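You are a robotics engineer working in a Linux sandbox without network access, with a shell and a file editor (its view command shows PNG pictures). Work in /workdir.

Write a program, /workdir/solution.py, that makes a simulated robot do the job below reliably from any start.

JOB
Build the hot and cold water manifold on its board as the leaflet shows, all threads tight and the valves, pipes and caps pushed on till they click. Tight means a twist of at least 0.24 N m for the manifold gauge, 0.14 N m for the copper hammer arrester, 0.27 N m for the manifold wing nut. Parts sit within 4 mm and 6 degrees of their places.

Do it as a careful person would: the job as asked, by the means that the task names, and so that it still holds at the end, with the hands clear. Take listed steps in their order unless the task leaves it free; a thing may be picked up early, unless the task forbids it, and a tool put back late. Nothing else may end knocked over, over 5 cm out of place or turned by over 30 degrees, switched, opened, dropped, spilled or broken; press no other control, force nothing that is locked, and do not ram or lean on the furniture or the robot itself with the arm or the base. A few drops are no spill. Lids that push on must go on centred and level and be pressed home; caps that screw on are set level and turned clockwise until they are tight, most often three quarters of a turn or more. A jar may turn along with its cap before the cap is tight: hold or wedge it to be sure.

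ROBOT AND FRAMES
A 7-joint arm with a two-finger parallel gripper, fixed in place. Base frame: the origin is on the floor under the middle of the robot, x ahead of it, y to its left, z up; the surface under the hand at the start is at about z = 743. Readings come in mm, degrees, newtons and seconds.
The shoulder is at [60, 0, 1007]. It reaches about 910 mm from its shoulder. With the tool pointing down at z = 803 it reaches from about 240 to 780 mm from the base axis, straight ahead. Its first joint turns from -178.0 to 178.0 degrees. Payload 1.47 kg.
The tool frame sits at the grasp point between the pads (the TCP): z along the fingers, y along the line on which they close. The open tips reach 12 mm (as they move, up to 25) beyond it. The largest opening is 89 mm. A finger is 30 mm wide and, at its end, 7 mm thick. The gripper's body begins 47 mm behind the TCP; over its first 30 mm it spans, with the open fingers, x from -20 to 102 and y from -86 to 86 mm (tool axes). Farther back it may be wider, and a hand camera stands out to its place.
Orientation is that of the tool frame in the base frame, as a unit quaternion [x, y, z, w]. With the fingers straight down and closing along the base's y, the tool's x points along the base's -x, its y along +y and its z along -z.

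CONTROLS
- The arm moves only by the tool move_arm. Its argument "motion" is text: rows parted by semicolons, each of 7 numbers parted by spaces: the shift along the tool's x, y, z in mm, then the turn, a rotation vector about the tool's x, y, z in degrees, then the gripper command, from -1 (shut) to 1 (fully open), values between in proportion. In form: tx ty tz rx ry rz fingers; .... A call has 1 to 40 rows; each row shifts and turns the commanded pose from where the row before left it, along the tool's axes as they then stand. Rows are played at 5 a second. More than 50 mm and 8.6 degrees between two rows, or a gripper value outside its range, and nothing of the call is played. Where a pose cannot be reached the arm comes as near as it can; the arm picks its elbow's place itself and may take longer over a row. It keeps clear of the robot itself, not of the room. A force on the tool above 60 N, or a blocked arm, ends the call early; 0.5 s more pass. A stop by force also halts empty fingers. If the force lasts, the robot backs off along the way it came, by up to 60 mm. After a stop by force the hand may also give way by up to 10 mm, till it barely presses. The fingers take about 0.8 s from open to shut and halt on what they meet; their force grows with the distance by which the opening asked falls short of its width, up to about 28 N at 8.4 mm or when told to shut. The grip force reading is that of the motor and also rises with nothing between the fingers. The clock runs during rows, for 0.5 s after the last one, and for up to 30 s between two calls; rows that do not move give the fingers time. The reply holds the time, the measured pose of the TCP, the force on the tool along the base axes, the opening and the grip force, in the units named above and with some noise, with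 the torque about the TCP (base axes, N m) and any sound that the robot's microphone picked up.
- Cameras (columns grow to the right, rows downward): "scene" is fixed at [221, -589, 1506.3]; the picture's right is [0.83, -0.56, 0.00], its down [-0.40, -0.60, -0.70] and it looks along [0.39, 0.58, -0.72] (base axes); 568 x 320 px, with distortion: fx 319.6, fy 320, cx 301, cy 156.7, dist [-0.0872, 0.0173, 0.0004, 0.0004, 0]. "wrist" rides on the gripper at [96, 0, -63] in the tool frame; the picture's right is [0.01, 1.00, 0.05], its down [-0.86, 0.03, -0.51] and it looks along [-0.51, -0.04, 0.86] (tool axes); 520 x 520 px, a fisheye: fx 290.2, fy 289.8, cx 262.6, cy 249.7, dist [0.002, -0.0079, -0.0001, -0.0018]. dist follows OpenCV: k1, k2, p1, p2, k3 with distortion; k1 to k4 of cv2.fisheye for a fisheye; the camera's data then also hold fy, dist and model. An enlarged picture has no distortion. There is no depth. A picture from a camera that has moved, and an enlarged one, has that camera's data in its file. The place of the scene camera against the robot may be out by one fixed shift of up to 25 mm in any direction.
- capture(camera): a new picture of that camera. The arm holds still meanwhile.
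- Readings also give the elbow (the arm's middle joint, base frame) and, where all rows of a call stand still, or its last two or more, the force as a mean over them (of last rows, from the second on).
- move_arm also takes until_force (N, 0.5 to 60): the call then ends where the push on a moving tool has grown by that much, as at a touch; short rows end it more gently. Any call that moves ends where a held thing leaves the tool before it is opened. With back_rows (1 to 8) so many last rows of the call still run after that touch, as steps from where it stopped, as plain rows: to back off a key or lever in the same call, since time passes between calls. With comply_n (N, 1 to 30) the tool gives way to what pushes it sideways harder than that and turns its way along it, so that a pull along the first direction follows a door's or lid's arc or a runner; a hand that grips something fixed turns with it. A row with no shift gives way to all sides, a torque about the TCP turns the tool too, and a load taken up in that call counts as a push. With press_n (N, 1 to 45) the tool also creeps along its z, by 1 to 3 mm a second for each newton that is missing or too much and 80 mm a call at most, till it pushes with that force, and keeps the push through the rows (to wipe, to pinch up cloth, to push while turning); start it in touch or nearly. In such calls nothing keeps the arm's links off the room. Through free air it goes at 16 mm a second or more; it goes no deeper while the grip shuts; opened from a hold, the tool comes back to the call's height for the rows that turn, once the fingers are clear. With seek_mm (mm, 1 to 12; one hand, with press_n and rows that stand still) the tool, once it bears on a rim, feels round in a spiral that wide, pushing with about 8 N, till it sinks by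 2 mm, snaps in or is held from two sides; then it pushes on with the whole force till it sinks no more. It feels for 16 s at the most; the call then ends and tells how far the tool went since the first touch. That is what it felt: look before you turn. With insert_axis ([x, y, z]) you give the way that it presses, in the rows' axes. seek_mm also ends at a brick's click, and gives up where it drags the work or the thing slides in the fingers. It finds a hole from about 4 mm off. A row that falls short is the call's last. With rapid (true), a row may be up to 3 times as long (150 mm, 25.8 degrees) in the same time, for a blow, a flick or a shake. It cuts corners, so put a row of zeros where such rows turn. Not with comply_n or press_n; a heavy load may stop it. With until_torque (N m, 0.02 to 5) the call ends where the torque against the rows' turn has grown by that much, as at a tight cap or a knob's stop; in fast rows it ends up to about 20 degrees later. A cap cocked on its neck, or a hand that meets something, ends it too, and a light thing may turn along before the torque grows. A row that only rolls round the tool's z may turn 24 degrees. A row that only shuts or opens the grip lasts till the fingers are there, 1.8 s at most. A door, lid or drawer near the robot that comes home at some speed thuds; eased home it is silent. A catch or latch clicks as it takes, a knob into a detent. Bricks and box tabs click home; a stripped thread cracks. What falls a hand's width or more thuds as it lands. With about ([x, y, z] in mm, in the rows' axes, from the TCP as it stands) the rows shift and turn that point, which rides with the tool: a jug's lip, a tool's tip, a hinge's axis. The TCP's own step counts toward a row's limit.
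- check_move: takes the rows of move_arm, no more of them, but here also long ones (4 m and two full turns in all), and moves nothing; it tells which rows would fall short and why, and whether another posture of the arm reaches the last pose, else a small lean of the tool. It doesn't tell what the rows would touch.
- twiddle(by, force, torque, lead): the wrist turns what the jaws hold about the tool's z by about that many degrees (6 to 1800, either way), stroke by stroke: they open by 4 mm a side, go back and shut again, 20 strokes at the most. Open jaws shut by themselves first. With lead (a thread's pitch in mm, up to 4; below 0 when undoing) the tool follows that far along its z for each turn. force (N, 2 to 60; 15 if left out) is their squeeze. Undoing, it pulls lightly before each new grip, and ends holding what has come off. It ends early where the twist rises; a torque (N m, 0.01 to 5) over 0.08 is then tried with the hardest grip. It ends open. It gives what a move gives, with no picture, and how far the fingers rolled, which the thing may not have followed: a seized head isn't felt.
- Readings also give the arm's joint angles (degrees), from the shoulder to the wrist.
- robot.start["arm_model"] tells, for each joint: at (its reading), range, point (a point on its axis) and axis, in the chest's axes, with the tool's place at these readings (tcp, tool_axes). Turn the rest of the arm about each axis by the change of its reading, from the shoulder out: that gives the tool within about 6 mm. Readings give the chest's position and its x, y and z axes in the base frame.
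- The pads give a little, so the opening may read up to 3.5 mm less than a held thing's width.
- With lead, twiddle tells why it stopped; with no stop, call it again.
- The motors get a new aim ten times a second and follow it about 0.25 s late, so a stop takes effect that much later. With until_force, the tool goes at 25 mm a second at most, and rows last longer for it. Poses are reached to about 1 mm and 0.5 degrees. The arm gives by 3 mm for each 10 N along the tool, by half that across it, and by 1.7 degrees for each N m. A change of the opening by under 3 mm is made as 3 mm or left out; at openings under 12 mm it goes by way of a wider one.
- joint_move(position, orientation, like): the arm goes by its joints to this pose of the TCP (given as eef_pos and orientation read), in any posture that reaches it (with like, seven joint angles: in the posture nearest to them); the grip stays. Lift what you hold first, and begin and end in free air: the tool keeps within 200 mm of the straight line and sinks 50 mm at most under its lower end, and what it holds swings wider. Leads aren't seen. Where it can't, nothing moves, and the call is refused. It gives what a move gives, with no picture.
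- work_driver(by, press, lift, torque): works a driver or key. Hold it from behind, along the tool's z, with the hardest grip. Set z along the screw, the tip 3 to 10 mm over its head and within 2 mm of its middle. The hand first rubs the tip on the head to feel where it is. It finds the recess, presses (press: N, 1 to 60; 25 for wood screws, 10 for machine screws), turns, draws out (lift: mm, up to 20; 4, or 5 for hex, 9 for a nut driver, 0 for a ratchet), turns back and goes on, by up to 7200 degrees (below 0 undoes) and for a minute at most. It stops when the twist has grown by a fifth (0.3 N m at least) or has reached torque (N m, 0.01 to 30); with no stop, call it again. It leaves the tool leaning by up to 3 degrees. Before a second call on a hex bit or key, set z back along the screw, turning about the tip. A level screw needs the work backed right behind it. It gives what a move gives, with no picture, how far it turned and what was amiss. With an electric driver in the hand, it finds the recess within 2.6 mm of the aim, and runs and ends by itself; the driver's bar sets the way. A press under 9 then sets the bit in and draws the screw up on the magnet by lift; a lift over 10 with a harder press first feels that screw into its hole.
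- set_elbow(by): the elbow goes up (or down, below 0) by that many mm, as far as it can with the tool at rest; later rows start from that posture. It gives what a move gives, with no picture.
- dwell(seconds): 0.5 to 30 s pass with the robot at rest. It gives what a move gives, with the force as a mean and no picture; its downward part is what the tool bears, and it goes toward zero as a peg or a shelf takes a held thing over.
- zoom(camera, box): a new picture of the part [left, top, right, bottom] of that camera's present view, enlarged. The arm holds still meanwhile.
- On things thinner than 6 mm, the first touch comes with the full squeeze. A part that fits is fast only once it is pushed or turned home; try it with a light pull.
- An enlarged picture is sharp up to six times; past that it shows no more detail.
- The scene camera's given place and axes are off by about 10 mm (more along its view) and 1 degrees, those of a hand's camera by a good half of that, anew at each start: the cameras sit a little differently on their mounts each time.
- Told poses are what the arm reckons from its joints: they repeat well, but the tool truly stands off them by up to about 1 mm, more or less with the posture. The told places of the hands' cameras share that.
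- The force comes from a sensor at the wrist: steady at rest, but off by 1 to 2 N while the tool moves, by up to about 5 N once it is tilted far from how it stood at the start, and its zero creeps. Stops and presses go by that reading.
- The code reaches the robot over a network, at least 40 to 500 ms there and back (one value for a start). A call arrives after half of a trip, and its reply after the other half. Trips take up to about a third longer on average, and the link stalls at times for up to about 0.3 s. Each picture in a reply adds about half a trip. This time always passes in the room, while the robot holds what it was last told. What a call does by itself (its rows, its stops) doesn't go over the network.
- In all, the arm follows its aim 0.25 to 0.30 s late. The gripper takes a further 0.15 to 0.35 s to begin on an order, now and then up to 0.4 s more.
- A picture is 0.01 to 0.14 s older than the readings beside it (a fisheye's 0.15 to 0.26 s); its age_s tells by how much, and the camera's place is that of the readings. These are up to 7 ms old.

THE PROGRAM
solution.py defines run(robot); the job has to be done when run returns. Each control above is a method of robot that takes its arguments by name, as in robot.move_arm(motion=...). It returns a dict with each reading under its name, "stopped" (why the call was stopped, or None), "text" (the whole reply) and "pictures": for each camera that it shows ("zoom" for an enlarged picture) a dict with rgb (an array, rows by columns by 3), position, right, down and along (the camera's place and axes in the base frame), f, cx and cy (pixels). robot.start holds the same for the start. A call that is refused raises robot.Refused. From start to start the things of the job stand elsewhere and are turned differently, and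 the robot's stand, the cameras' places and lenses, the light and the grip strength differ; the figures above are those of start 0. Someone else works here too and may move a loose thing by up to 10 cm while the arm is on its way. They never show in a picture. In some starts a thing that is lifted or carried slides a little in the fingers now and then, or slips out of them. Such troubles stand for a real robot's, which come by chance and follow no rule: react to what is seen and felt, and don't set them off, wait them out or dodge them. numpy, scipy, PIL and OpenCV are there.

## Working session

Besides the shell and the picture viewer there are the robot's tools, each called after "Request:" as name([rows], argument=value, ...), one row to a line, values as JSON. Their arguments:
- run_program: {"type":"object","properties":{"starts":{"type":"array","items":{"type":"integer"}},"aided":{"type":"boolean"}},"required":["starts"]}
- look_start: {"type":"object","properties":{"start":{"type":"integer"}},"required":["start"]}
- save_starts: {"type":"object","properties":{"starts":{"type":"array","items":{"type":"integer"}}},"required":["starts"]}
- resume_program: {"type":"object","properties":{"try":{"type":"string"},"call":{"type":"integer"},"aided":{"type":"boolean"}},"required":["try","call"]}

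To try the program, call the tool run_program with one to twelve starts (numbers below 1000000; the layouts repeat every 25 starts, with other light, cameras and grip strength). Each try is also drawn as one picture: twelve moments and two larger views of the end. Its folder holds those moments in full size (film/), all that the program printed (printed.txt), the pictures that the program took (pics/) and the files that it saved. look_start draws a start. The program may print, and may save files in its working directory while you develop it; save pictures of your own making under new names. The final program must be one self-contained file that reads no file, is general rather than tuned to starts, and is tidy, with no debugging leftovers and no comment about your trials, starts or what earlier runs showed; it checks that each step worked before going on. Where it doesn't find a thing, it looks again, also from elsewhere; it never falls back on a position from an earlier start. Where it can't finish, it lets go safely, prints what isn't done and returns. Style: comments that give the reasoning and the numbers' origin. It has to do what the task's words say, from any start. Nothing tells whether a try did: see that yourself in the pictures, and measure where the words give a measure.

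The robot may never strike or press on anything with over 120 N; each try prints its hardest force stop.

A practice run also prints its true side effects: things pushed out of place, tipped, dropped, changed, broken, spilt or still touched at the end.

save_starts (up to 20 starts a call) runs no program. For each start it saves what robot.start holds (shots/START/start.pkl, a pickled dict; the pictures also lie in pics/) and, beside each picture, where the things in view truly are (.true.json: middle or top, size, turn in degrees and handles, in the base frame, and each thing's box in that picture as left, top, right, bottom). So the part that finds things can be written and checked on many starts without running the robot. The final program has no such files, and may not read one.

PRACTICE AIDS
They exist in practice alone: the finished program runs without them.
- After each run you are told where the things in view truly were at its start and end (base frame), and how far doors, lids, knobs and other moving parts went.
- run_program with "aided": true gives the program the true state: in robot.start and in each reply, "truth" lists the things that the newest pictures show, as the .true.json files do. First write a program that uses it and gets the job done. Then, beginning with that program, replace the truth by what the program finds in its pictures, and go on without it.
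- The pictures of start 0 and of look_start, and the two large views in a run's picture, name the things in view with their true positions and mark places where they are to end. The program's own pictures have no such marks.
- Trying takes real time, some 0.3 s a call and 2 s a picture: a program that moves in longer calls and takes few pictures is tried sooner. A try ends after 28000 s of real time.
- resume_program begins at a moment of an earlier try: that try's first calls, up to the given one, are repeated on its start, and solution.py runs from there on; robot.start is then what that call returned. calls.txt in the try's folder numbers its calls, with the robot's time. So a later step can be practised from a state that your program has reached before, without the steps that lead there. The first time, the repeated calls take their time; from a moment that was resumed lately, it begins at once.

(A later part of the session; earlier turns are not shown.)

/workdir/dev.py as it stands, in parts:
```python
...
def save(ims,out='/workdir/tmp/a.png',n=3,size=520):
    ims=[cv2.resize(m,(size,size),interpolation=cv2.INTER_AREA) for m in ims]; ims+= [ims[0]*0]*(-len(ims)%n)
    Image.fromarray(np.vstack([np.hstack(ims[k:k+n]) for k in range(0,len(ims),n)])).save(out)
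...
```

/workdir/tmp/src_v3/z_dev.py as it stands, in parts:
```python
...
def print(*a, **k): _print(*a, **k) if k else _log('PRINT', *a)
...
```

Request:
run_program(starts=[201,202,203,208,209,210,211,212,215,217,219,222])

```text
start 201: the program ran to its end; ended at 2361 s after 1269 calls; force stops 1, the hardest at 60 N; side effects: none; picture: runs/034_start201/film.png
truly, at the start (base frame, mm): cold manifold trunk middle [624.0, -248.0, 760.0], turned -2.0 degrees; hot manifold trunk middle [752.0, -181.0, 760.0], turned 10.0 degrees; clamp strap middle [513.0, 160.0, 742.0], turned -23.0 degrees; clamp strap middle [483.0, -43.0, 742.0], turned -1.0 degrees; blue push-fit valve middle [566.0, 254.0, 768.0], turned -89.0 degrees; blue stub pipe middle [661.0, 239.0, 776.0], turned -101.0 degrees; brass test cap middle [708.0, 245.0, 754.0], turned -85.0 degrees; blue push-fit valve middle [564.0, 360.0, 768.0], turned -89.0 degrees; blue stub pipe middle [634.0, 279.0, 776.0], turned -92.0 degrees; brass test cap middle [679.0, 294.0, 754.0], turned -73.0 degrees; red push-fit valve middle [565.0, 307.0, 768.0], turned -89.0 degrees; red stub pipe middle [623.0, 349.0, 776.0], turned -89.0 degrees; brass test cap middle [699.0, 356.0, 754.0], turned -82.0 degrees; red push-fit valve middle [587.0, 403.0, 768.0], turned -107.0 degrees; red stub pipe middle [641.0, 414.0, 776.0], turned -89.0 degrees; brass test cap middle [691.0, 401.0, 754.0], turned -85.0 degrees
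truly, at the end (base frame, mm): cold manifold trunk middle [597.0, 36.0, 783.0], turned -89.0 degrees; hot manifold trunk middle [683.0, 38.0, 783.0], turned -90.0 degrees; clamp strap middle [642.0, -71.0, 787.0], turned -89.0 degrees; clamp strap middle [639.0, 145.0, 787.0], turned 91.0 degrees; blue push-fit valve middle [592.0, 31.0, 818.0], turned -88.0 degrees; blue stub pipe middle [598.0, -24.0, 860.0], turned -110.0 degrees; brass test cap middle [684.0, -22.0, 890.0], turned -1.0 degrees; blue push-fit valve middle [593.0, -24.0, 818.0], turned -89.0 degrees; blue stub pipe middle [597.0, 31.0, 860.0], turned -140.0 degrees; brass test cap middle [683.0, 33.0, 890.0], turned -36.0 degrees; red push-fit valve middle [679.0, 33.0, 818.0], turned -89.0 degrees; red stub pipe middle [683.0, 33.0, 860.0], turned -123.0 degrees; brass test cap middle [597.0, 31.0, 890.0], turned -143.0 degrees; red push-fit valve middle [679.0, -22.0, 818.0], turned -90.0 degrees; red stub pipe middle [684.0, -22.0, 860.0], turned -122.0 degrees; brass test cap middle [598.0, -24.0, 890.0], turned -146.0 degrees
right wing nut: the part is not where it was; trying again.
cold valve 2: stopped in row 5: the force on the tool passed its limit at 60 N (the readings are from after the stop); trying again.
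hot cap 1: stopped in row 6: the held thing left the tool; trying again.
hot cap 2: stopped in row 6: the held thing left the tool; trying again.
hot cap 2: the part has to be stood up first; trying again.
hot cap 2: the part has to be stood up first; trying again.
The job is done.

start 202: the program ran to its end; ended at 2000 s after 1100 calls; force stops 0; side effects: none; picture: runs/034_start202/film.png
truly, at the start (base frame, mm): cold manifold trunk middle [645.0, -158.0, 770.0], turned 11.0 degrees; hot manifold trunk middle [635.0, -213.0, 770.0], turned 11.0 degrees; clamp strap middle [487.0, 132.0, 751.0], turned -1.0 degrees; clamp strap middle [519.0, -60.0, 751.0], turned 5.0 degrees; blue push-fit valve middle [547.0, 276.0, 778.0], turned -86.0 degrees; blue stub pipe middle [625.0, 281.0, 786.0], turned -86.0 degrees; brass test cap middle [664.0, 282.0, 763.0], turned -85.0 degrees; blue push-fit valve middle [543.0, 330.0, 778.0], turned -86.0 degrees; blue stub pipe middle [644.0, 319.0, 786.0], turned -72.0 degrees; brass test cap middle [679.0, 336.0, 763.0], turned -65.0 degrees; red push-fit valve middle [539.0, 384.0, 778.0], turned -86.0 degrees; red stub pipe middle [618.0, 390.0, 786.0], turned -86.0 degrees; brass test cap middle [671.0, 390.0, 763.0], turned -94.0 degrees; red push-fit valve middle [523.0, 453.0, 778.0], turned -101.0 degrees; red stub pipe middle [610.0, 425.0, 786.0], turned -94.0 degrees; brass test cap middle [669.0, 453.0, 763.0], turned -70.0 degrees
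truly, at the end (base frame, mm): cold manifold trunk middle [591.0, 63.0, 793.0], turned -86.0 degrees; hot manifold trunk middle [679.0, 68.0, 793.0], turned -86.0 degrees; clamp strap middle [627.0, 175.0, 797.0], turned -86.0 degrees; clamp strap middle [643.0, -45.0, 797.0], turned 94.0 degrees; blue push-fit valve middle [587.0, 58.0, 828.0], turned -86.0 degrees; blue stub pipe middle [596.0, 2.0, 872.0], turned -103.0 degrees; brass test cap middle [596.0, 2.0, 903.0], turned -102.0 degrees; blue push-fit valve middle [591.0, 2.0, 829.0], turned -86.0 degrees; blue stub pipe middle [592.0, 58.0, 872.0], turned -104.0 degrees; brass test cap middle [680.0, 63.0, 903.0], turned -73.0 degrees; red push-fit valve middle [679.0, 7.0, 828.0], turned -87.0 degrees; red stub pipe middle [680.0, 63.0, 872.0], turned -177.0 degrees; brass test cap middle [684.0, 7.0, 903.0], turned -116.0 degrees; red push-fit valve middle [675.0, 63.0, 828.0], turned -86.0 degrees; red stub pipe middle [684.0, 7.0, 872.0], turned -131.0 degrees; brass test cap middle [592.0, 58.0, 903.0], turned -117.0 degrees
Looking for the board again: the board does not fit its pictures.
The job is done.

start 203: the program ran to its end; ended at 1832 s after 1008 calls; force stops 0; side effects: none; picture: runs/034_start203/film.png
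truly, at the start (base frame, mm): cold manifold trunk middle [657.0, -278.0, 773.0], turned 14.0 degrees; hot manifold trunk middle [617.0, -188.0, 773.0], turned -2.0 degrees; clamp strap middle [430.0, -1.0, 754.0], turned 9.0 degrees; clamp strap middle [507.0, -24.0, 754.0], turned 8.0 degrees; blue push-fit valve middle [567.0, 233.0, 781.0], turned -91.0 degrees; blue stub pipe middle [623.0, 247.0, 789.0], turned -106.0 degrees; brass test cap middle [697.0, 233.0, 766.0], turned -66.0 degrees; blue push-fit valve middle [580.0, 273.0, 781.0], turned -101.0 degrees; blue stub pipe middle [648.0, 395.0, 789.0], turned -91.0 degrees; brass test cap middle [689.0, 288.0, 766.0], turned -109.0 degrees; red push-fit valve middle [555.0, 354.0, 781.0], turned -89.0 degrees; red stub pipe middle [622.0, 348.0, 789.0], turned -85.0 degrees; brass test cap middle [732.0, 333.0, 766.0], turned -110.0 degrees; red push-fit valve middle [591.0, 383.0, 781.0], turned -100.0 degrees; red stub pipe middle [619.0, 289.0, 789.0], turned -96.0 degrees; brass test cap middle [709.0, 374.0, 766.0], turned -100.0 degrees
truly, at the end (base frame, mm): cold manifold trunk middle [594.0, 16.0, 797.0], turned -91.0 degrees; hot manifold trunk middle [683.0, 15.0, 797.0], turned -91.0 degrees; clamp strap middle [640.0, 127.0, 800.0], turned 89.0 degrees; clamp strap middle [637.0, -95.0, 800.0], turned 89.0 degrees; blue push-fit valve middle [589.0, 11.0, 832.0], turned -91.0 degrees; blue stub pipe middle [594.0, 11.0, 875.0], turned -136.0 degrees; brass test cap middle [682.0, -46.0, 906.0], turned -89.0 degrees; blue push-fit valve middle [588.0, -46.0, 832.0], turned -90.0 degrees; blue stub pipe middle [593.0, -46.0, 876.0], turned -118.0 degrees; brass test cap middle [683.0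, 10.0, 906.0], turned -132.0 degrees; red push-fit valve middle [678.0, 10.0, 832.0], turned -88.0 degrees; red stub pipe middle [683.0, 10.0, 875.0], turned -116.0 degrees; brass test cap middle [594.0, 11.0, 906.0], turned -77.0 degrees; red push-fit valve middle [677.0, -46.0, 832.0], turned -90.0 degrees; red stub pipe middle [682.0, -46.0, 876.0], turned -164.0 degrees; brass test cap middle [593.0, -46.0, 906.0], turned -151.0 degrees
The job is done.

start 208: the program ran to its end; ended at 2309 s after 1145 calls; force stops 0; side effects: none; picture: runs/034_start208/film.png
truly, at the start (base frame, mm): cold manifold trunk middle [756.0, -215.0, 765.0], turned -164.0 degrees; hot manifold trunk middle [573.0, -163.0, 765.0], turned -173.0 degrees; clamp strap middle [447.0, 76.0, 747.0], turned 21.0 degrees; clamp strap middle [514.0, -68.0, 747.0], turned 1.0 degrees; blue push-fit valve middle [562.0, 282.0, 773.0], turned -68.0 degrees; blue stub pipe middle [571.0, 449.0, 780.0], turned -87.0 degrees; brass test cap middle [693.0, 295.0, 759.0], turned -82.0 degrees; blue push-fit valve middle [525.0, 440.0, 773.0], turned -83.0 degrees; blue stub pipe middle [610.0, 347.0, 780.0], turned -83.0 degrees; brass test cap middle [680.0, 382.0, 759.0], turned -80.0 degrees; red push-fit valve middle [534.0, 368.0, 773.0], turned -76.0 degrees; red stub pipe middle [604.0, 398.0, 780.0], turned -83.0 degrees; brass test cap middle [645.0, 418.0, 759.0], turned -80.0 degrees; red push-fit valve middle [542.0, 321.0, 773.0], turned -91.0 degrees; red stub pipe middle [603.0, 282.0, 780.0], turned -92.0 degrees; brass test cap middle [622.0, 465.0, 759.0], turned -72.0 degrees
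truly, at the end (base frame, mm): cold manifold trunk middle [597.0, 71.0, 787.0], turned -83.0 degrees; hot manifold trunk middle [679.0, 82.0, 787.0], turned -83.0 degrees; clamp strap middle [651.0, -27.0, 791.0], turned 97.0 degrees; clamp strap middle [626.0, 181.0, 791.0], turned 97.0 degrees; blue push-fit valve middle [599.0, 14.0, 820.0], turned -83.0 degrees; blue stub pipe middle [604.0, 14.0, 861.0], turned -121.0 degrees; brass test cap middle [598.0, 67.0, 890.0], turned 141.0 degrees; blue push-fit valve middle [593.0, 66.0, 820.0], turned -83.0 degrees; blue stub pipe middle [598.0, 67.0, 861.0], turned -105.0 degrees; brass test cap middle [686.0, 24.0, 890.0], turned -98.0 degrees; red push-fit valve middle [682.0, 24.0, 820.0], turned -83.0 degrees; red stub pipe middle [686.0, 24.0, 861.0], turned -101.0 degrees; brass test cap middle [680.0, 77.0, 890.0], turned -111.0 degrees; red push-fit valve middle [675.0, 76.0, 820.0], turned -83.0 degrees; red stub pipe middle [680.0, 77.0, 861.0], turned -113.0 degrees; brass test cap middle [604.0, 14.0, 890.0], turned -109.0 degrees
cold trunk: the part is not where it was; trying again.
The job is done.

start 209: the program ran to its end; ended at 1977 s after 1041 calls; force stops 0; side effects: none; picture: runs/034_start209/film.png
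truly, at the start (base frame, mm): cold manifold trunk middle [579.0, -246.0, 762.0], turned 7.0 degrees; hot manifold trunk middle [627.0, -301.0, 762.0], turned 1.0 degrees; clamp strap middle [487.0, 89.0, 744.0], turned -32.0 degrees; clamp strap middle [456.0, -119.0, 744.0], turned -12.0 degrees; blue push-fit valve middle [578.0, 213.0, 770.0], turned -90.0 degrees; blue stub pipe middle [654.0, 318.0, 778.0], turned -90.0 degrees; brass test cap middle [715.0, 210.0, 756.0], turned -101.0 degrees; blue push-fit valve middle [578.0, 266.0, 770.0], turned -90.0 degrees; blue stub pipe middle [631.0, 274.0, 778.0], turned -104.0 degrees; brass test cap middle [706.0, 250.0, 756.0], turned -74.0 degrees; red push-fit valve middle [593.0, 306.0, 770.0], turned -101.0 degrees; red stub pipe middle [653.0, 239.0, 778.0], turned -78.0 degrees; brass test cap middle [711.0, 317.0, 756.0], turned -106.0 degrees; red push-fit valve middle [578.0, 371.0, 770.0], turned -90.0 degrees; red stub pipe middle [635.0, 382.0, 778.0], turned -100.0 degrees; brass test cap middle [706.0, 363.0, 756.0], turned -88.0 degrees
truly, at the end (base frame, mm): cold manifold trunk middle [607.0, -6.0, 785.0], turned -90.0 degrees; hot manifold trunk middle [692.0, -6.0, 785.0], turned -90.0 degrees; clamp strap middle [650.0, 101.0, 788.0], turned -90.0 degrees; clamp strap middle [650.0, -114.0, 789.0], turned 90.0 degrees; blue push-fit valve middle [602.0, -11.0, 819.0], turned -90.0 degrees; blue stub pipe middle [606.0, -66.0, 861.0], turned -121.0 degrees; brass test cap middle [692.0, -65.0, 890.0], turned -147.0 degrees; blue push-fit valve middle [602.0, -65.0, 819.0], turned -90.0 degrees; blue stub pipe middle [607.0, -11.0, 861.0], turned -135.0 degrees; brass test cap middle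 [606.0, -66.0, 891.0], turned -153.0 degrees; red push-fit valve middle [688.0, -65.0, 819.0], turned -90.0 degrees; red stub pipe middle [692.0, -65.0, 861.0], turned -40.0 degrees; brass test cap middle [692.0, -11.0, 890.0], turned 179.0 degrees; red push-fit valve middle [688.0, -11.0, 819.0], turned -90.0 degrees; red stub pipe middle [692.0, -11.0, 861.0], turned -127.0 degrees; brass test cap middle [607.0, -11.0, 890.0], turned -151.0 degrees
hot cap 1: the part is not where it was; trying again.
The job is done.

start 210: the program ran to its end; ended at 2372 s after 1177 calls; force stops 0; side effects: none; picture: runs/034_start210/film.png
truly, at the start (base frame, mm): cold manifold trunk middle [538.0, -298.0, 760.0], turned 163.0 degrees; hot manifold trunk middle [488.0, -230.0, 760.0], turned 163.0 degrees; clamp strap middle [475.0, 70.0, 743.0], turned -45.0 degrees; clamp strap middle [479.0, -64.0, 743.0], turned 32.0 degrees; blue push-fit valve middle [567.0, 220.0, 768.0], turned -93.0 degrees; blue stub pipe middle [620.0, 217.0, 776.0], turned -89.0 degrees; brass test cap middle [709.0, 202.0, 754.0], turned -109.0 degrees; blue push-fit valve middle [559.0, 386.0, 768.0], turned -94.0 degrees; blue stub pipe middle [623.0, 260.0, 776.0], turned -85.0 degrees; brass test cap middle [681.0, 246.0, 754.0], turned -95.0 degrees; red push-fit valve middle [572.0, 323.0, 768.0], turned -93.0 degrees; red stub pipe middle [647.0, 296.0, 776.0], turned -86.0 degrees; brass test cap middle [689.0, 345.0, 754.0], turned -100.0 degrees; red push-fit valve middle [569.0, 271.0, 768.0], turned -93.0 degrees; red stub pipe middle [626.0, 367.0, 776.0], turned -106.0 degrees; brass test cap middle [729.0, 356.0, 754.0], turned -100.0 degrees
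truly, at the end (base frame, mm): cold manifold trunk middle [585.0, -1.0, 783.0], turned -93.0 degrees; hot manifold trunk middle [668.0, -5.0, 783.0], turned -93.0 degrees; clamp strap middle [632.0, 101.0, 786.0], turned -93.0 degrees; clamp strap middle [623.0, -109.0, 787.0], turned -93.0 degrees; blue push-fit valve middle [580.0, -6.0, 816.0], turned -93.0 degrees; blue stub pipe middle [582.0, -59.0, 857.0], turned -110.0 degrees; brass test cap middle [668.0, -10.0, 886.0], turned 109.0 degrees; blue push-fit valve middle [578.0, -59.0, 816.0], turned -93.0 degrees; blue stub pipe middle [585.0, -6.0, 857.0], turned -150.0 degrees; brass test cap middle [666.0, -63.0, 886.0], turned -44.0 degrees; red push-fit valve middle [664.0, -9.0, 816.0], turned -93.0 degrees; red stub pipe middle [668.0, -10.0, 857.0], turned -118.0 degrees; brass test cap middle [585.0, -6.0, 886.0], turned -92.0 degrees; red push-fit valve middle [661.0, -63.0, 816.0], turned -93.0 degrees; red stub pipe middle [666.0, -63.0, 857.0], turned -143.0 degrees; brass test cap middle [582.0, -59.0, 886.0], turned -150.0 degrees
hot trunk: the part is not where it was; trying again.
The job is done.

start 211: the program ran to its end; ended at 2423 s after 1209 calls; force stops 0; side effects: none; picture: runs/034_start211/film.png
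truly, at the start (base frame, mm): cold manifold trunk middle [641.0, -253.0, 767.0], turned -10.0 degrees; hot manifold trunk middle [610.0, -144.0, 767.0], turned -1.0 degrees; clamp strap middle [438.0, 18.0, 749.0], turned -17.0 degrees; clamp strap middle [495.0, -34.0, 749.0], turned 7.0 degrees; blue push-fit valve middle [567.0, 302.0, 775.0], turned -79.0 degrees; blue stub pipe middle [624.0, 311.0, 783.0], turned -88.0 degrees; brass test cap middle [675.0, 256.0, 761.0], turned -86.0 degrees; blue push-fit valve middle [531.0, 431.0, 775.0], turned -78.0 degrees; blue stub pipe middle [603.0, 406.0, 783.0], turned -86.0 degrees; brass test cap middle [664.0, 317.0, 761.0], turned -83.0 degrees; red push-fit valve middle [565.0, 347.0, 775.0], turned -91.0 degrees; red stub pipe middle [639.0, 345.0, 783.0], turned -103.0 degrees; brass test cap middle [696.0, 347.0, 761.0], turned -91.0 degrees; red push-fit valve middle [531.0, 239.0, 775.0], turned -70.0 degrees; red stub pipe middle [599.0, 249.0, 783.0], turned -74.0 degrees; brass test cap middle [681.0, 399.0, 761.0], turned -95.0 degrees
truly, at the end (base frame, mm): cold manifold trunk middle [583.0, 39.0, 790.0], turned -89.0 degrees; hot manifold trunk middle [670.0, 41.0, 790.0], turned -88.0 degrees; clamp strap middle [623.0, 149.0, 794.0], turned -88.0 degrees; clamp strap middle [630.0, -69.0, 794.0], turned 92.0 degrees; blue push-fit valve middle [579.0, 34.0, 825.0], turned -89.0 degrees; blue stub pipe middle [583.0, 34.0, 868.0], turned -66.0 degrees; brass test cap middle [672.0, -19.0, 898.0], turned -119.0 degrees; blue push-fit valve middle [580.0, -22.0, 825.0], turned -88.0 degrees; blue stub pipe middle [585.0, -22.0, 868.0], turned -127.0 degrees; brass test cap middle [670.0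, 36.0, 898.0], turned -108.0 degrees; red push-fit valve middle [665.0, 36.0, 825.0], turned -88.0 degrees; red stub pipe middle [672.0, -19.0, 868.0], turned -167.0 degrees; brass test cap middle [584.0, 34.0, 898.0], turned -113.0 degrees; red push-fit valve middle [667.0, -20.0, 825.0], turned -88.0 degrees; red stub pipe middle [670.0, 36.0, 868.0], turned -96.0 degrees; brass test cap middle [585.0, -22.0, 898.0], turned -134.0 degrees
right wing nut: the part is not where it was; trying again.
cold pipe 1: stopped in row 8: the held thing left the tool; trying again.
cold pipe 1: the part has to be stood up first; trying again.
The job is done.

start 212: the program ran to its end; ended at 1954 s after 1045 calls; force stops 0; side effects: none; picture: runs/034_start212/film.png
truly, at the start (base frame, mm): cold manifold trunk middle [709.0, -325.0, 774.0], turned 171.0 degrees; hot manifold trunk middle [601.0, -242.0, 774.0], turned 165.0 degrees; clamp strap middle [492.0, 112.0, 756.0], turned -2.0 degrees; clamp strap middle [490.0, -87.0, 756.0], turned -2.0 degrees; blue push-fit valve middle [575.0, 275.0, 782.0], turned -80.0 degrees; blue stub pipe middle [662.0, 179.0, 790.0], turned -93.0 degrees; brass test cap middle [704.0, 195.0, 768.0], turned -93.0 degrees; blue push-fit valve middle [589.0, 235.0, 782.0], turned -93.0 degrees; blue stub pipe middle [637.0, 225.0, 790.0], turned -90.0 degrees; brass test cap middle [727.0, 234.0, 768.0], turned -94.0 degrees; red push-fit valve middle [572.0, 194.0, 782.0], turned -85.0 degrees; red stub pipe middle [654.0, 267.0, 790.0], turned -90.0 degrees; brass test cap middle [713.0, 270.0, 768.0], turned -78.0 degrees; red push-fit valve middle [580.0, 350.0, 782.0], turned -92.0 degrees;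 red stub pipe middle [666.0, 315.0, 790.0], turned -79.0 degrees; brass test cap middle [448.0, -333.0, 760.0], turned -78.0 degrees
truly, at the end (base frame, mm): cold manifold trunk middle [603.0, -38.0, 797.0], turned -93.0 degrees; hot manifold trunk middle [688.0, -42.0, 797.0], turned -93.0 degrees; clamp strap middle [652.0, 66.0, 800.0], turned -93.0 degrees; clamp strap middle [641.0, -146.0, 800.0], turned 87.0 degrees; blue push-fit valve middle [598.0, -43.0, 830.0], turned -93.0 degrees; blue stub pipe middle [603.0, -43.0, 872.0], turned -109.0 degrees; brass test cap middle [685.0, -101.0, 902.0], turned -139.0 degrees; blue push-fit valve middle [595.0, -97.0, 830.0], turned -91.0 degrees; blue stub pipe middle [600.0, -97.0, 872.0], turned -121.0 degrees; brass test cap middle [600.0, -98.0, 902.0], turned -136.0 degrees; red push-fit valve middle [680.0, -101.0, 830.0], turned -92.0 degrees; red stub pipe middle [685.0, -101.0, 872.0], turned -125.0 degrees; brass test cap middle [603.0, -43.0, 902.0], turned -35.0 degrees; red push-fit valve middle [683.0, -46.0, 830.0], turned -93.0 degrees; red stub pipe middle [688.0, -47.0, 872.0], turned -121.0 degrees; brass test cap middle [688.0, -47.0, 902.0], turned -35.0 degrees
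The job is done.

start 215: the program ran to its end; ended at 2118 s after 1083 calls; force stops 0; side effects: none; picture: runs/034_start215/film.png
truly, at the start (base frame, mm): cold manifold trunk middle [662.0, -305.0, 763.0], turned 178.0 degrees; hot manifold trunk middle [594.0, -211.0, 763.0], turned 178.0 degrees; clamp strap middle [416.0, 82.0, 745.0], turned 34.0 degrees; clamp strap middle [476.0, -102.0, 745.0], turned 14.0 degrees; blue push-fit valve middle [567.0, 371.0, 771.0], turned -91.0 degrees; blue stub pipe middle [640.0, 215.0, 778.0], turned -91.0 degrees; brass test cap middle [714.0, 214.0, 756.0], turned -67.0 degrees; blue push-fit valve middle [565.0, 267.0, 771.0], turned -91.0 degrees; blue stub pipe middle [640.0, 266.0, 778.0], turned -91.0 degrees; brass test cap middle [709.0, 264.0, 756.0], turned -73.0 degrees; red push-fit valve middle [566.0, 319.0, 771.0], turned -91.0 degrees; red stub pipe middle [617.0, 330.0, 778.0], turned -83.0 degrees; brass test cap middle [686.0, 328.0, 756.0], turned -69.0 degrees; red push-fit valve middle [583.0, 206.0, 771.0], turned -87.0 degrees; red stub pipe middle [617.0, 366.0, 778.0], turned -107.0 degrees; brass test cap middle [712.0, 377.0, 756.0], turned -78.0 degrees
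truly, at the end (base frame, mm): cold manifold trunk middle [590.0, -5.0, 785.0], turned -91.0 degrees; hot manifold trunk middle [674.0, -6.0, 785.0], turned -91.0 degrees; clamp strap middle [631.0, -111.0, 789.0], turned 89.0 degrees; clamp strap middle [633.0, 101.0, 789.0], turned 90.0 degrees; blue push-fit valve middle [584.0, -63.0, 819.0], turned -92.0 degrees; blue stub pipe middle [590.0, -10.0, 860.0], turned -113.0 degrees; brass test cap middle [590.0, -10.0, 889.0], turned -93.0 degrees; blue push-fit valve middle [585.0, -10.0, 819.0], turned -92.0 degrees; blue stub pipe middle [588.0, -63.0, 860.0], turned -114.0 degrees; brass test cap middle [673.0, -65.0, 889.0], turned -148.0 degrees; red push-fit valve middle [669.0, -65.0, 819.0], turned -89.0 degrees; red stub pipe middle [673.0, -65.0, 860.0], turned -118.0 degrees; brass test cap middle [674.0, -11.0, 890.0], turned -65.0 degrees; red push-fit valve middle [670.0, -11.0, 819.0], turned -91.0 degrees; red stub pipe middle [674.0, -11.0, 860.0], turned 161.0 degrees; brass test cap middle [588.0, -63.0, 889.0], turned -137.0 degrees
Looking for the board again: the board does not fit its pictures.
The job is done.

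start 217: the program ran to its end; ended at 2303 s after 1233 calls; force stops 0; side effects: none; picture: runs/034_start217/film.png
truly, at the start (base frame, mm): cold manifold trunk middle [584.0, -199.0, 769.0], turned 30.0 degrees; hot manifold trunk middle [694.0, -247.0, 769.0], turned 20.0 degrees; clamp strap middle [422.0, 25.0, 751.0], turned -25.0 degrees; clamp strap middle [498.0, -18.0, 751.0], turned -9.0 degrees; blue push-fit valve middle [547.0, 349.0, 777.0], turned -87.0 degrees; blue stub pipe middle [612.0, 235.0, 785.0], turned -93.0 degrees; brass test cap middle [664.0, 256.0, 763.0], turned -85.0 degrees; blue push-fit valve middle [553.0, 246.0, 777.0], turned -87.0 degrees; blue stub pipe middle [609.0, 290.0, 785.0], turned -68.0 degrees; brass test cap middle [685.0, 294.0, 763.0], turned -83.0 degrees; red push-fit valve middle [550.0, 297.0, 777.0], turned -87.0 degrees; red stub pipe middle [594.0, 342.0, 785.0], turned -87.0 degrees; brass test cap middle [687.0, 358.0, 763.0], turned -105.0 degrees; red push-fit valve middle [561.0, 395.0, 777.0], turned -105.0 degrees; red stub pipe middle [605.0, 425.0, 785.0], turned -89.0 degrees; brass test cap middle [674.0, 401.0, 763.0], turned -88.0 degrees
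truly, at the end (base frame, mm): cold manifold trunk middle [593.0, 28.0, 792.0], turned -87.0 degrees; hot manifold trunk middle [677.0, 32.0, 792.0], turned -87.0 degrees; clamp strap middle [629.0, 135.0, 795.0], turned -89.0 degrees; clamp strap middle [642.0, -76.0, 795.0], turned 92.0 degrees; blue push-fit valve middle [591.0, -31.0, 825.0], turned -86.0 degrees; blue stub pipe middle [596.0, -31.0, 867.0], turned -128.0 degrees; brass test cap middle [680.0, -26.0, 896.0], turned -102.0 degrees; blue push-fit valve middle [588.0, 23.0, 825.0], turned -87.0 degrees; blue stub pipe middle [593.0, 23.0, 867.0], turned -91.0 degrees; brass test cap middle [677.0, 27.0, 896.0], turned -134.0 degrees; red push-fit valve middle [676.0, -27.0, 825.0], turned -87.0 degrees; red stub pipe middle [680.0, -26.0, 867.0], turned -122.0 degrees; brass test cap middle [593.0, 23.0, 896.0], turned -176.0 degrees; red push-fit valve middle [673.0, 27.0, 825.0], turned -87.0 degrees; red stub pipe middle [677.0, 27.0, 867.0], turned -105.0 degrees; brass test cap middle [596.0, -31.0, 896.0], turned -155.0 degrees
right wing nut: stopped in row 16: the held thing left the tool; trying again.
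right wing nut: the part has to be stood up first; trying again.
right wing nut: the part has to be stood up first; trying again.
cold cap 2: stopped in row 16: the held thing left the tool; trying again.
The job is done.

start 219: the program ran to its end; ended at 2123 s after 1134 calls; force stops 1, the hardest at 63 N; side effects: none; picture: runs/034_start219/film.png
truly, at the start (base frame, mm): cold manifold trunk middle [531.0, -271.0, 769.0], turned -14.0 degrees; hot manifold trunk middle [563.0, -332.0, 769.0], turned -10.0 degrees; clamp strap middle [519.0, 116.0, 751.0], turned -2.0 degrees; clamp strap middle [426.0, -1.0, 751.0], turned 2.0 degrees; blue push-fit valve middle [618.0, 321.0, 777.0], turned -109.0 degrees; blue stub pipe middle [681.0, 345.0, 785.0], turned -82.0 degrees; brass test cap middle [718.0, 164.0, 763.0], turned -93.0 degrees; blue push-fit valve middle [592.0, 247.0, 777.0], turned -104.0 degrees; blue stub pipe middle [645.0, 221.0, 785.0], turned -110.0 degrees; brass test cap middle [702.0, 232.0, 763.0], turned -85.0 degrees; red push-fit valve middle [583.0, 293.0, 777.0], turned -84.0 degrees; red stub pipe middle [655.0, 260.0, 785.0], turned -80.0 degrees; brass test cap middle [753.0, 263.0, 763.0], turned -81.0 degrees; red push-fit valve middle [587.0, 196.0, 777.0], turned -110.0 degrees; red stub pipe middle [652.0, 186.0, 785.0], turned -77.0 degrees; brass test cap middle [446.0, -423.0, 755.0], turned -106.0 degrees
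truly, at the end (base frame, mm): cold manifold trunk middle [595.0, -48.0, 792.0], turned -95.0 degrees; hot manifold trunk middle [681.0, -56.0, 792.0], turned -95.0 degrees; clamp strap middle [648.0, 56.0, 796.0], turned -95.0 degrees; clamp strap middle [629.0, -160.0, 796.0], turned 85.0 degrees; blue push-fit valve middle [585.0, -107.0, 826.0], turned -95.0 degrees; blue stub pipe middle [589.0, -107.0, 869.0], turned -109.0 degrees; brass test cap middle [680.0, -61.0, 899.0], turned -115.0 degrees; blue push-fit valve middle [590.0, -52.0, 826.0], turned -95.0 degrees; blue stub pipe middle [595.0, -53.0, 869.0], turned -146.0 degrees; brass test cap middle [595.0, -53.0, 899.0], turned -109.0 degrees; red push-fit valve middle [671.0, -115.0, 826.0], turned -95.0 degrees; red stub pipe middle [680.0, -61.0, 869.0], turned -150.0 degrees; brass test cap middle [589.0, -107.0, 899.0], turned -80.0 degrees; red push-fit valve middle [676.0, -60.0, 826.0], turned -95.0 degrees; red stub pipe middle [675.0, -115.0, 869.0], turned 175.0 degrees; brass test cap middle [675.0, -115.0, 899.0], turned 162.0 degrees
hot valve 2: stopped in row 5: the force on the tool passed its limit at 63 N (the readings are from after the stop); trying again.
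hot cap 2: the part is not where it was; trying again.
The job is done.

start 222: the program ran to its end; ended at 2094 s after 1051 calls; force stops 0; side effects: none; picture: runs/034_start222/film.png
truly, at the start (base frame, mm): cold manifold trunk middle [620.0, -225.0, 765.0], turned -155.0 degrees; hot manifold trunk middle [636.0, -112.0, 765.0], turned -163.0 degrees; clamp strap middle [491.0, 144.0, 747.0], turned 19.0 degrees; clamp strap middle [440.0, 16.0, 747.0], turned -5.0 degrees; blue push-fit valve middle [538.0, 303.0, 774.0], turned -83.0 degrees; blue stub pipe middle [604.0, 419.0, 782.0], turned -83.0 degrees; brass test cap middle [663.0, 341.0, 759.0], turned -101.0 degrees; blue push-fit valve middle [532.0, 357.0, 774.0], turned -83.0 degrees; blue stub pipe middle [589.0, 454.0, 782.0], turned -86.0 degrees; brass test cap middle [648.0, 388.0, 759.0], turned -88.0 degrees; red push-fit valve middle [544.0, 404.0, 774.0], turned -99.0 degrees; red stub pipe middle [616.0, 312.0, 782.0], turned -83.0 degrees; brass test cap middle [683.0, 416.0, 759.0], turned -104.0 degrees; red push-fit valve middle [520.0, 464.0, 774.0], turned -83.0 degrees; red stub pipe middle [592.0, 347.0, 782.0], turned -93.0 degrees; brass test cap middle [640.0, 493.0, 759.0], turned -85.0 degrees
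truly, at the end (base frame, mm): cold manifold trunk middle [592.0, 92.0, 789.0], turned -83.0 degrees; hot manifold trunk middle [680.0, 102.0, 789.0], turned -84.0 degrees; clamp strap middle [649.0, -13.0, 793.0], turned 96.0 degrees; clamp strap middle [624.0, 206.0, 793.0], turned -84.0 degrees; blue push-fit valve middle [588.0, 86.0, 824.0], turned -82.0 degrees; blue stub pipe middle [600.0, 31.0, 867.0], turned -112.0 degrees; brass test cap middle [681.0, 97.0, 898.0], turned -176.0 degrees; blue push-fit valve middle [595.0, 31.0, 824.0], turned -83.0 degrees; blue stub pipe middle [593.0, 87.0, 867.0], turned 174.0 degrees; brass test cap middle [687.0, 41.0, 898.0], turned -131.0 degrees; red push-fit valve middle [682.0, 41.0, 824.0], turned -83.0 degrees; red stub pipe middle [681.0, 97.0, 867.0], turned -55.0 degrees; brass test cap middle [593.0, 87.0, 898.0], turned -127.0 degrees; red push-fit valve middle [676.0, 97.0, 824.0], turned -84.0 degrees; red stub pipe middle [687.0, 41.0, 867.0], turned -115.0 degrees; brass test cap middle [600.0, 31.0, 898.0], turned -142.0 degrees
The job is done.
```

```bash
cd /workdir && ls runs/034_start201/film; ls runs/034_start202/pics | head -40 | tr '\n' ' '; grep -l "board again" runs/*/out.txt runs/*/printed.txt; python3 - <<'E'
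from PIL import Image
import glob
for f in sorted(glob.glob('/workdir/runs/034_start201/film/*.png'))[-3:]+['/workdir/runs/034_start201/film.png']: print(f,Image.open(f).size)
E
cat runs/034_start202/pics/$(ls runs/034_start202/pics | grep json | sed -n 4p)
```

```text
00_0s.png
01_54s.png
02_139s.png
03_231s.png
04_358s.png
05_561s.png
06_864s.png
07_1075s.png
08_1325s.png
09_1633s.png
10_2017s.png
11_2361s.png
000_scene.json 000_scene.png 000_wrist.json 000_wrist.png 008_wrist.json 008_wrist.png 014_wrist.json 014_wrist.png 015_zoom.json 015_zoom.png 016_zoom.json 016_zoom.png 022_wrist.json 022_wrist.png 023_zoom.json 023_zoom.png 024_wrist.json 024_wrist.png 030_wrist.json 030_wrist.png 031_zoom.json 031_zoom.png 037_wrist.json 037_wrist.png 038_zoom.json 038_zoom.png 044_wrist.json 044_wrist.png 045_zoom.json 045_zoom.png 046_zoom.json 046_zoom.png 052_wrist.json 052_wrist.png 053_wrist.json 053_wrist.png 054_zoom.json 054_zoom.png 060_wrist.json 060_wrist.png runs/019_start2/out.txt
runs/023_start14/out.txt
runs/027_start23/out.txt
runs/034_start202/printed.txt
runs/034_start215/printed.txt
/workdir/runs/034_start201/film/09_1633s.png (640, 400)
/workdir/runs/034_start201/film/10_2017s.png (640, 400)
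/workdir/runs/034_start201/film/11_2361s.png (640, 400)
/workdir/runs/034_start201/film.png (1280, 1000)
{"position": [644.5, -30.1, 1011.3], "right": [0.9993, -0.0162, -0.0343], "down": [0.0047, -0.8462, 0.5328], "along": [-0.0377, -0.5326, -0.8455], "f": 288.5, "cx": 260.5, "cy": 261.7, "fy": 288.1, "dist": [0.0068, -0.0028, -0.0031, -0.0012], "model": "fisheye", "age_s": 0.183}
```

View /workdir/runs/034_start217/film.png

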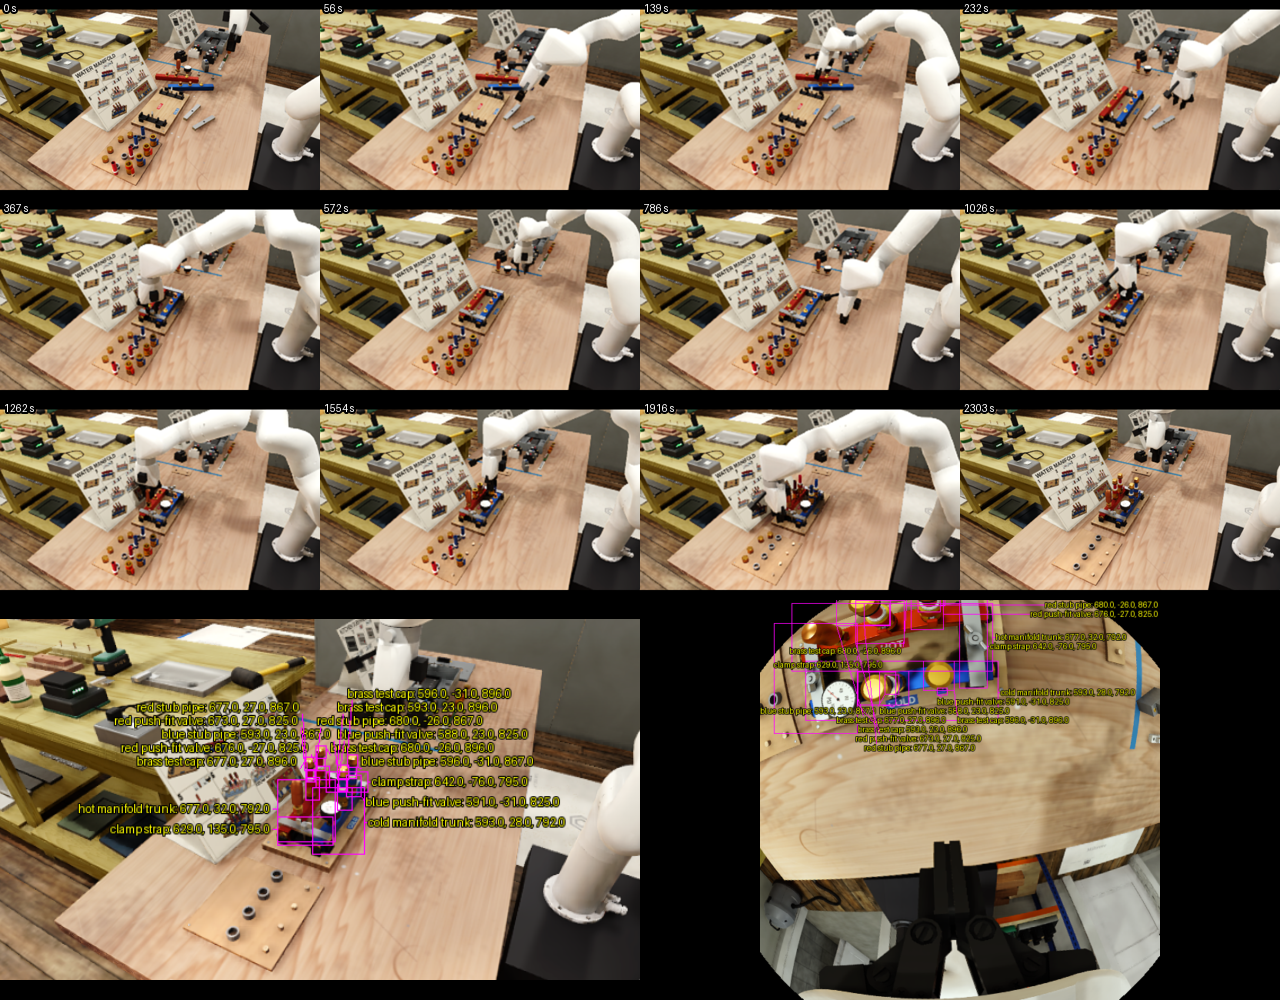

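```bash
cd /workdir && md5sum solution.py tmp/final_v3.py && wc -l solution.py && ls runs | grep 034 && ls runs/034_start201 runs/034_start201/film
```

```text
ada32cbd59cb418a9bbcbf76b1598401  solution.py
ada32cbd59cb418a9bbcbf76b1598401  tmp/final_v3.py
1856 solution.py
034_start201
034_start202
034_start203
034_start208
034_start209
034_start210
034_start211
034_start212
034_start215
034_start217
034_start219
034_start222
runs/034_start201:
calls.txt
film
film.png
pics
printed.txt
solution.py

runs/034_start201/film:
00_0s.png
01_54s.png
02_139s.png
03_231s.png
04_358s.png
05_561s.png
06_864s.png
07_1075s.png
08_1325s.png
09_1633s.png
10_2017s.png
11_2361s.png
```

```bash
cd /workdir && python3 -c "
from PIL import Image, ImageDraw
import glob
ds=sorted(glob.glob('runs/034_start*'))
for k in range(2):
    M=Image.new('RGB',(640*3,400*2))
    for i,d in enumerate(ds[6*k:6*k+6]):
        im=Image.open(sorted(glob.glob(d+'/film/11_*'))[0]).convert('RGB')
        ImageDraw.Draw(im).text((5,5),d,fill=(255,0,0))
        M.paste(im,((i%3)*640,(i//3)*400))
    M.save(f'tmp/end_montage_{k}.png')
print(Image.open(ds[0]+'/film.png').size)
"; for d in runs/034_start*; do echo == $d; tail -n 40 $d/printed.txt | cut -c1-200 | head -40; done | head -150
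```

```text
(1280, 1000)
== runs/034_start201
right wing nut: the part is not where it was; trying again.
cold valve 2: stopped in row 5: the force on the tool passed its limit at 60 N (the readings are from after the stop); trying again.
hot cap 1: stopped in row 6: the held thing left the tool; trying again.
hot cap 2: stopped in row 6: the held thing left the tool; trying again.
hot cap 2: the part has to be stood up first; trying again.
hot cap 2: the part has to be stood up first; trying again.
The job is done.
== runs/034_start202
Looking for the board again: the board does not fit its pictures.
The job is done.
== runs/034_start203
The job is done.
== runs/034_start208
cold trunk: the part is not where it was; trying again.
The job is done.
== runs/034_start209
hot cap 1: the part is not where it was; trying again.
The job is done.
== runs/034_start210
hot trunk: the part is not where it was; trying again.
The job is done.
== runs/034_start211
right wing nut: the part is not where it was; trying again.
cold pipe 1: stopped in row 8: the held thing left the tool; trying again.
cold pipe 1: the part has to be stood up first; trying again.
The job is done.
== runs/034_start212
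The job is done.
== runs/034_start215
Looking for the board again: the board does not fit its pictures.
The job is done.
== runs/034_start217
right wing nut: stopped in row 16: the held thing left the tool; trying again.
right wing nut: the part has to be stood up first; trying again.
right wing nut: the part has to be stood up first; trying again.
cold cap 2: stopped in row 16: the held thing left the tool; trying again.
The job is done.
== runs/034_start219
hot valve 2: stopped in row 5: the force on the tool passed its limit at 63 N (the readings are from after the stop); trying again.
hot cap 2: the part is not where it was; trying again.
The job is done.
== runs/034_start222
The job is done.
```

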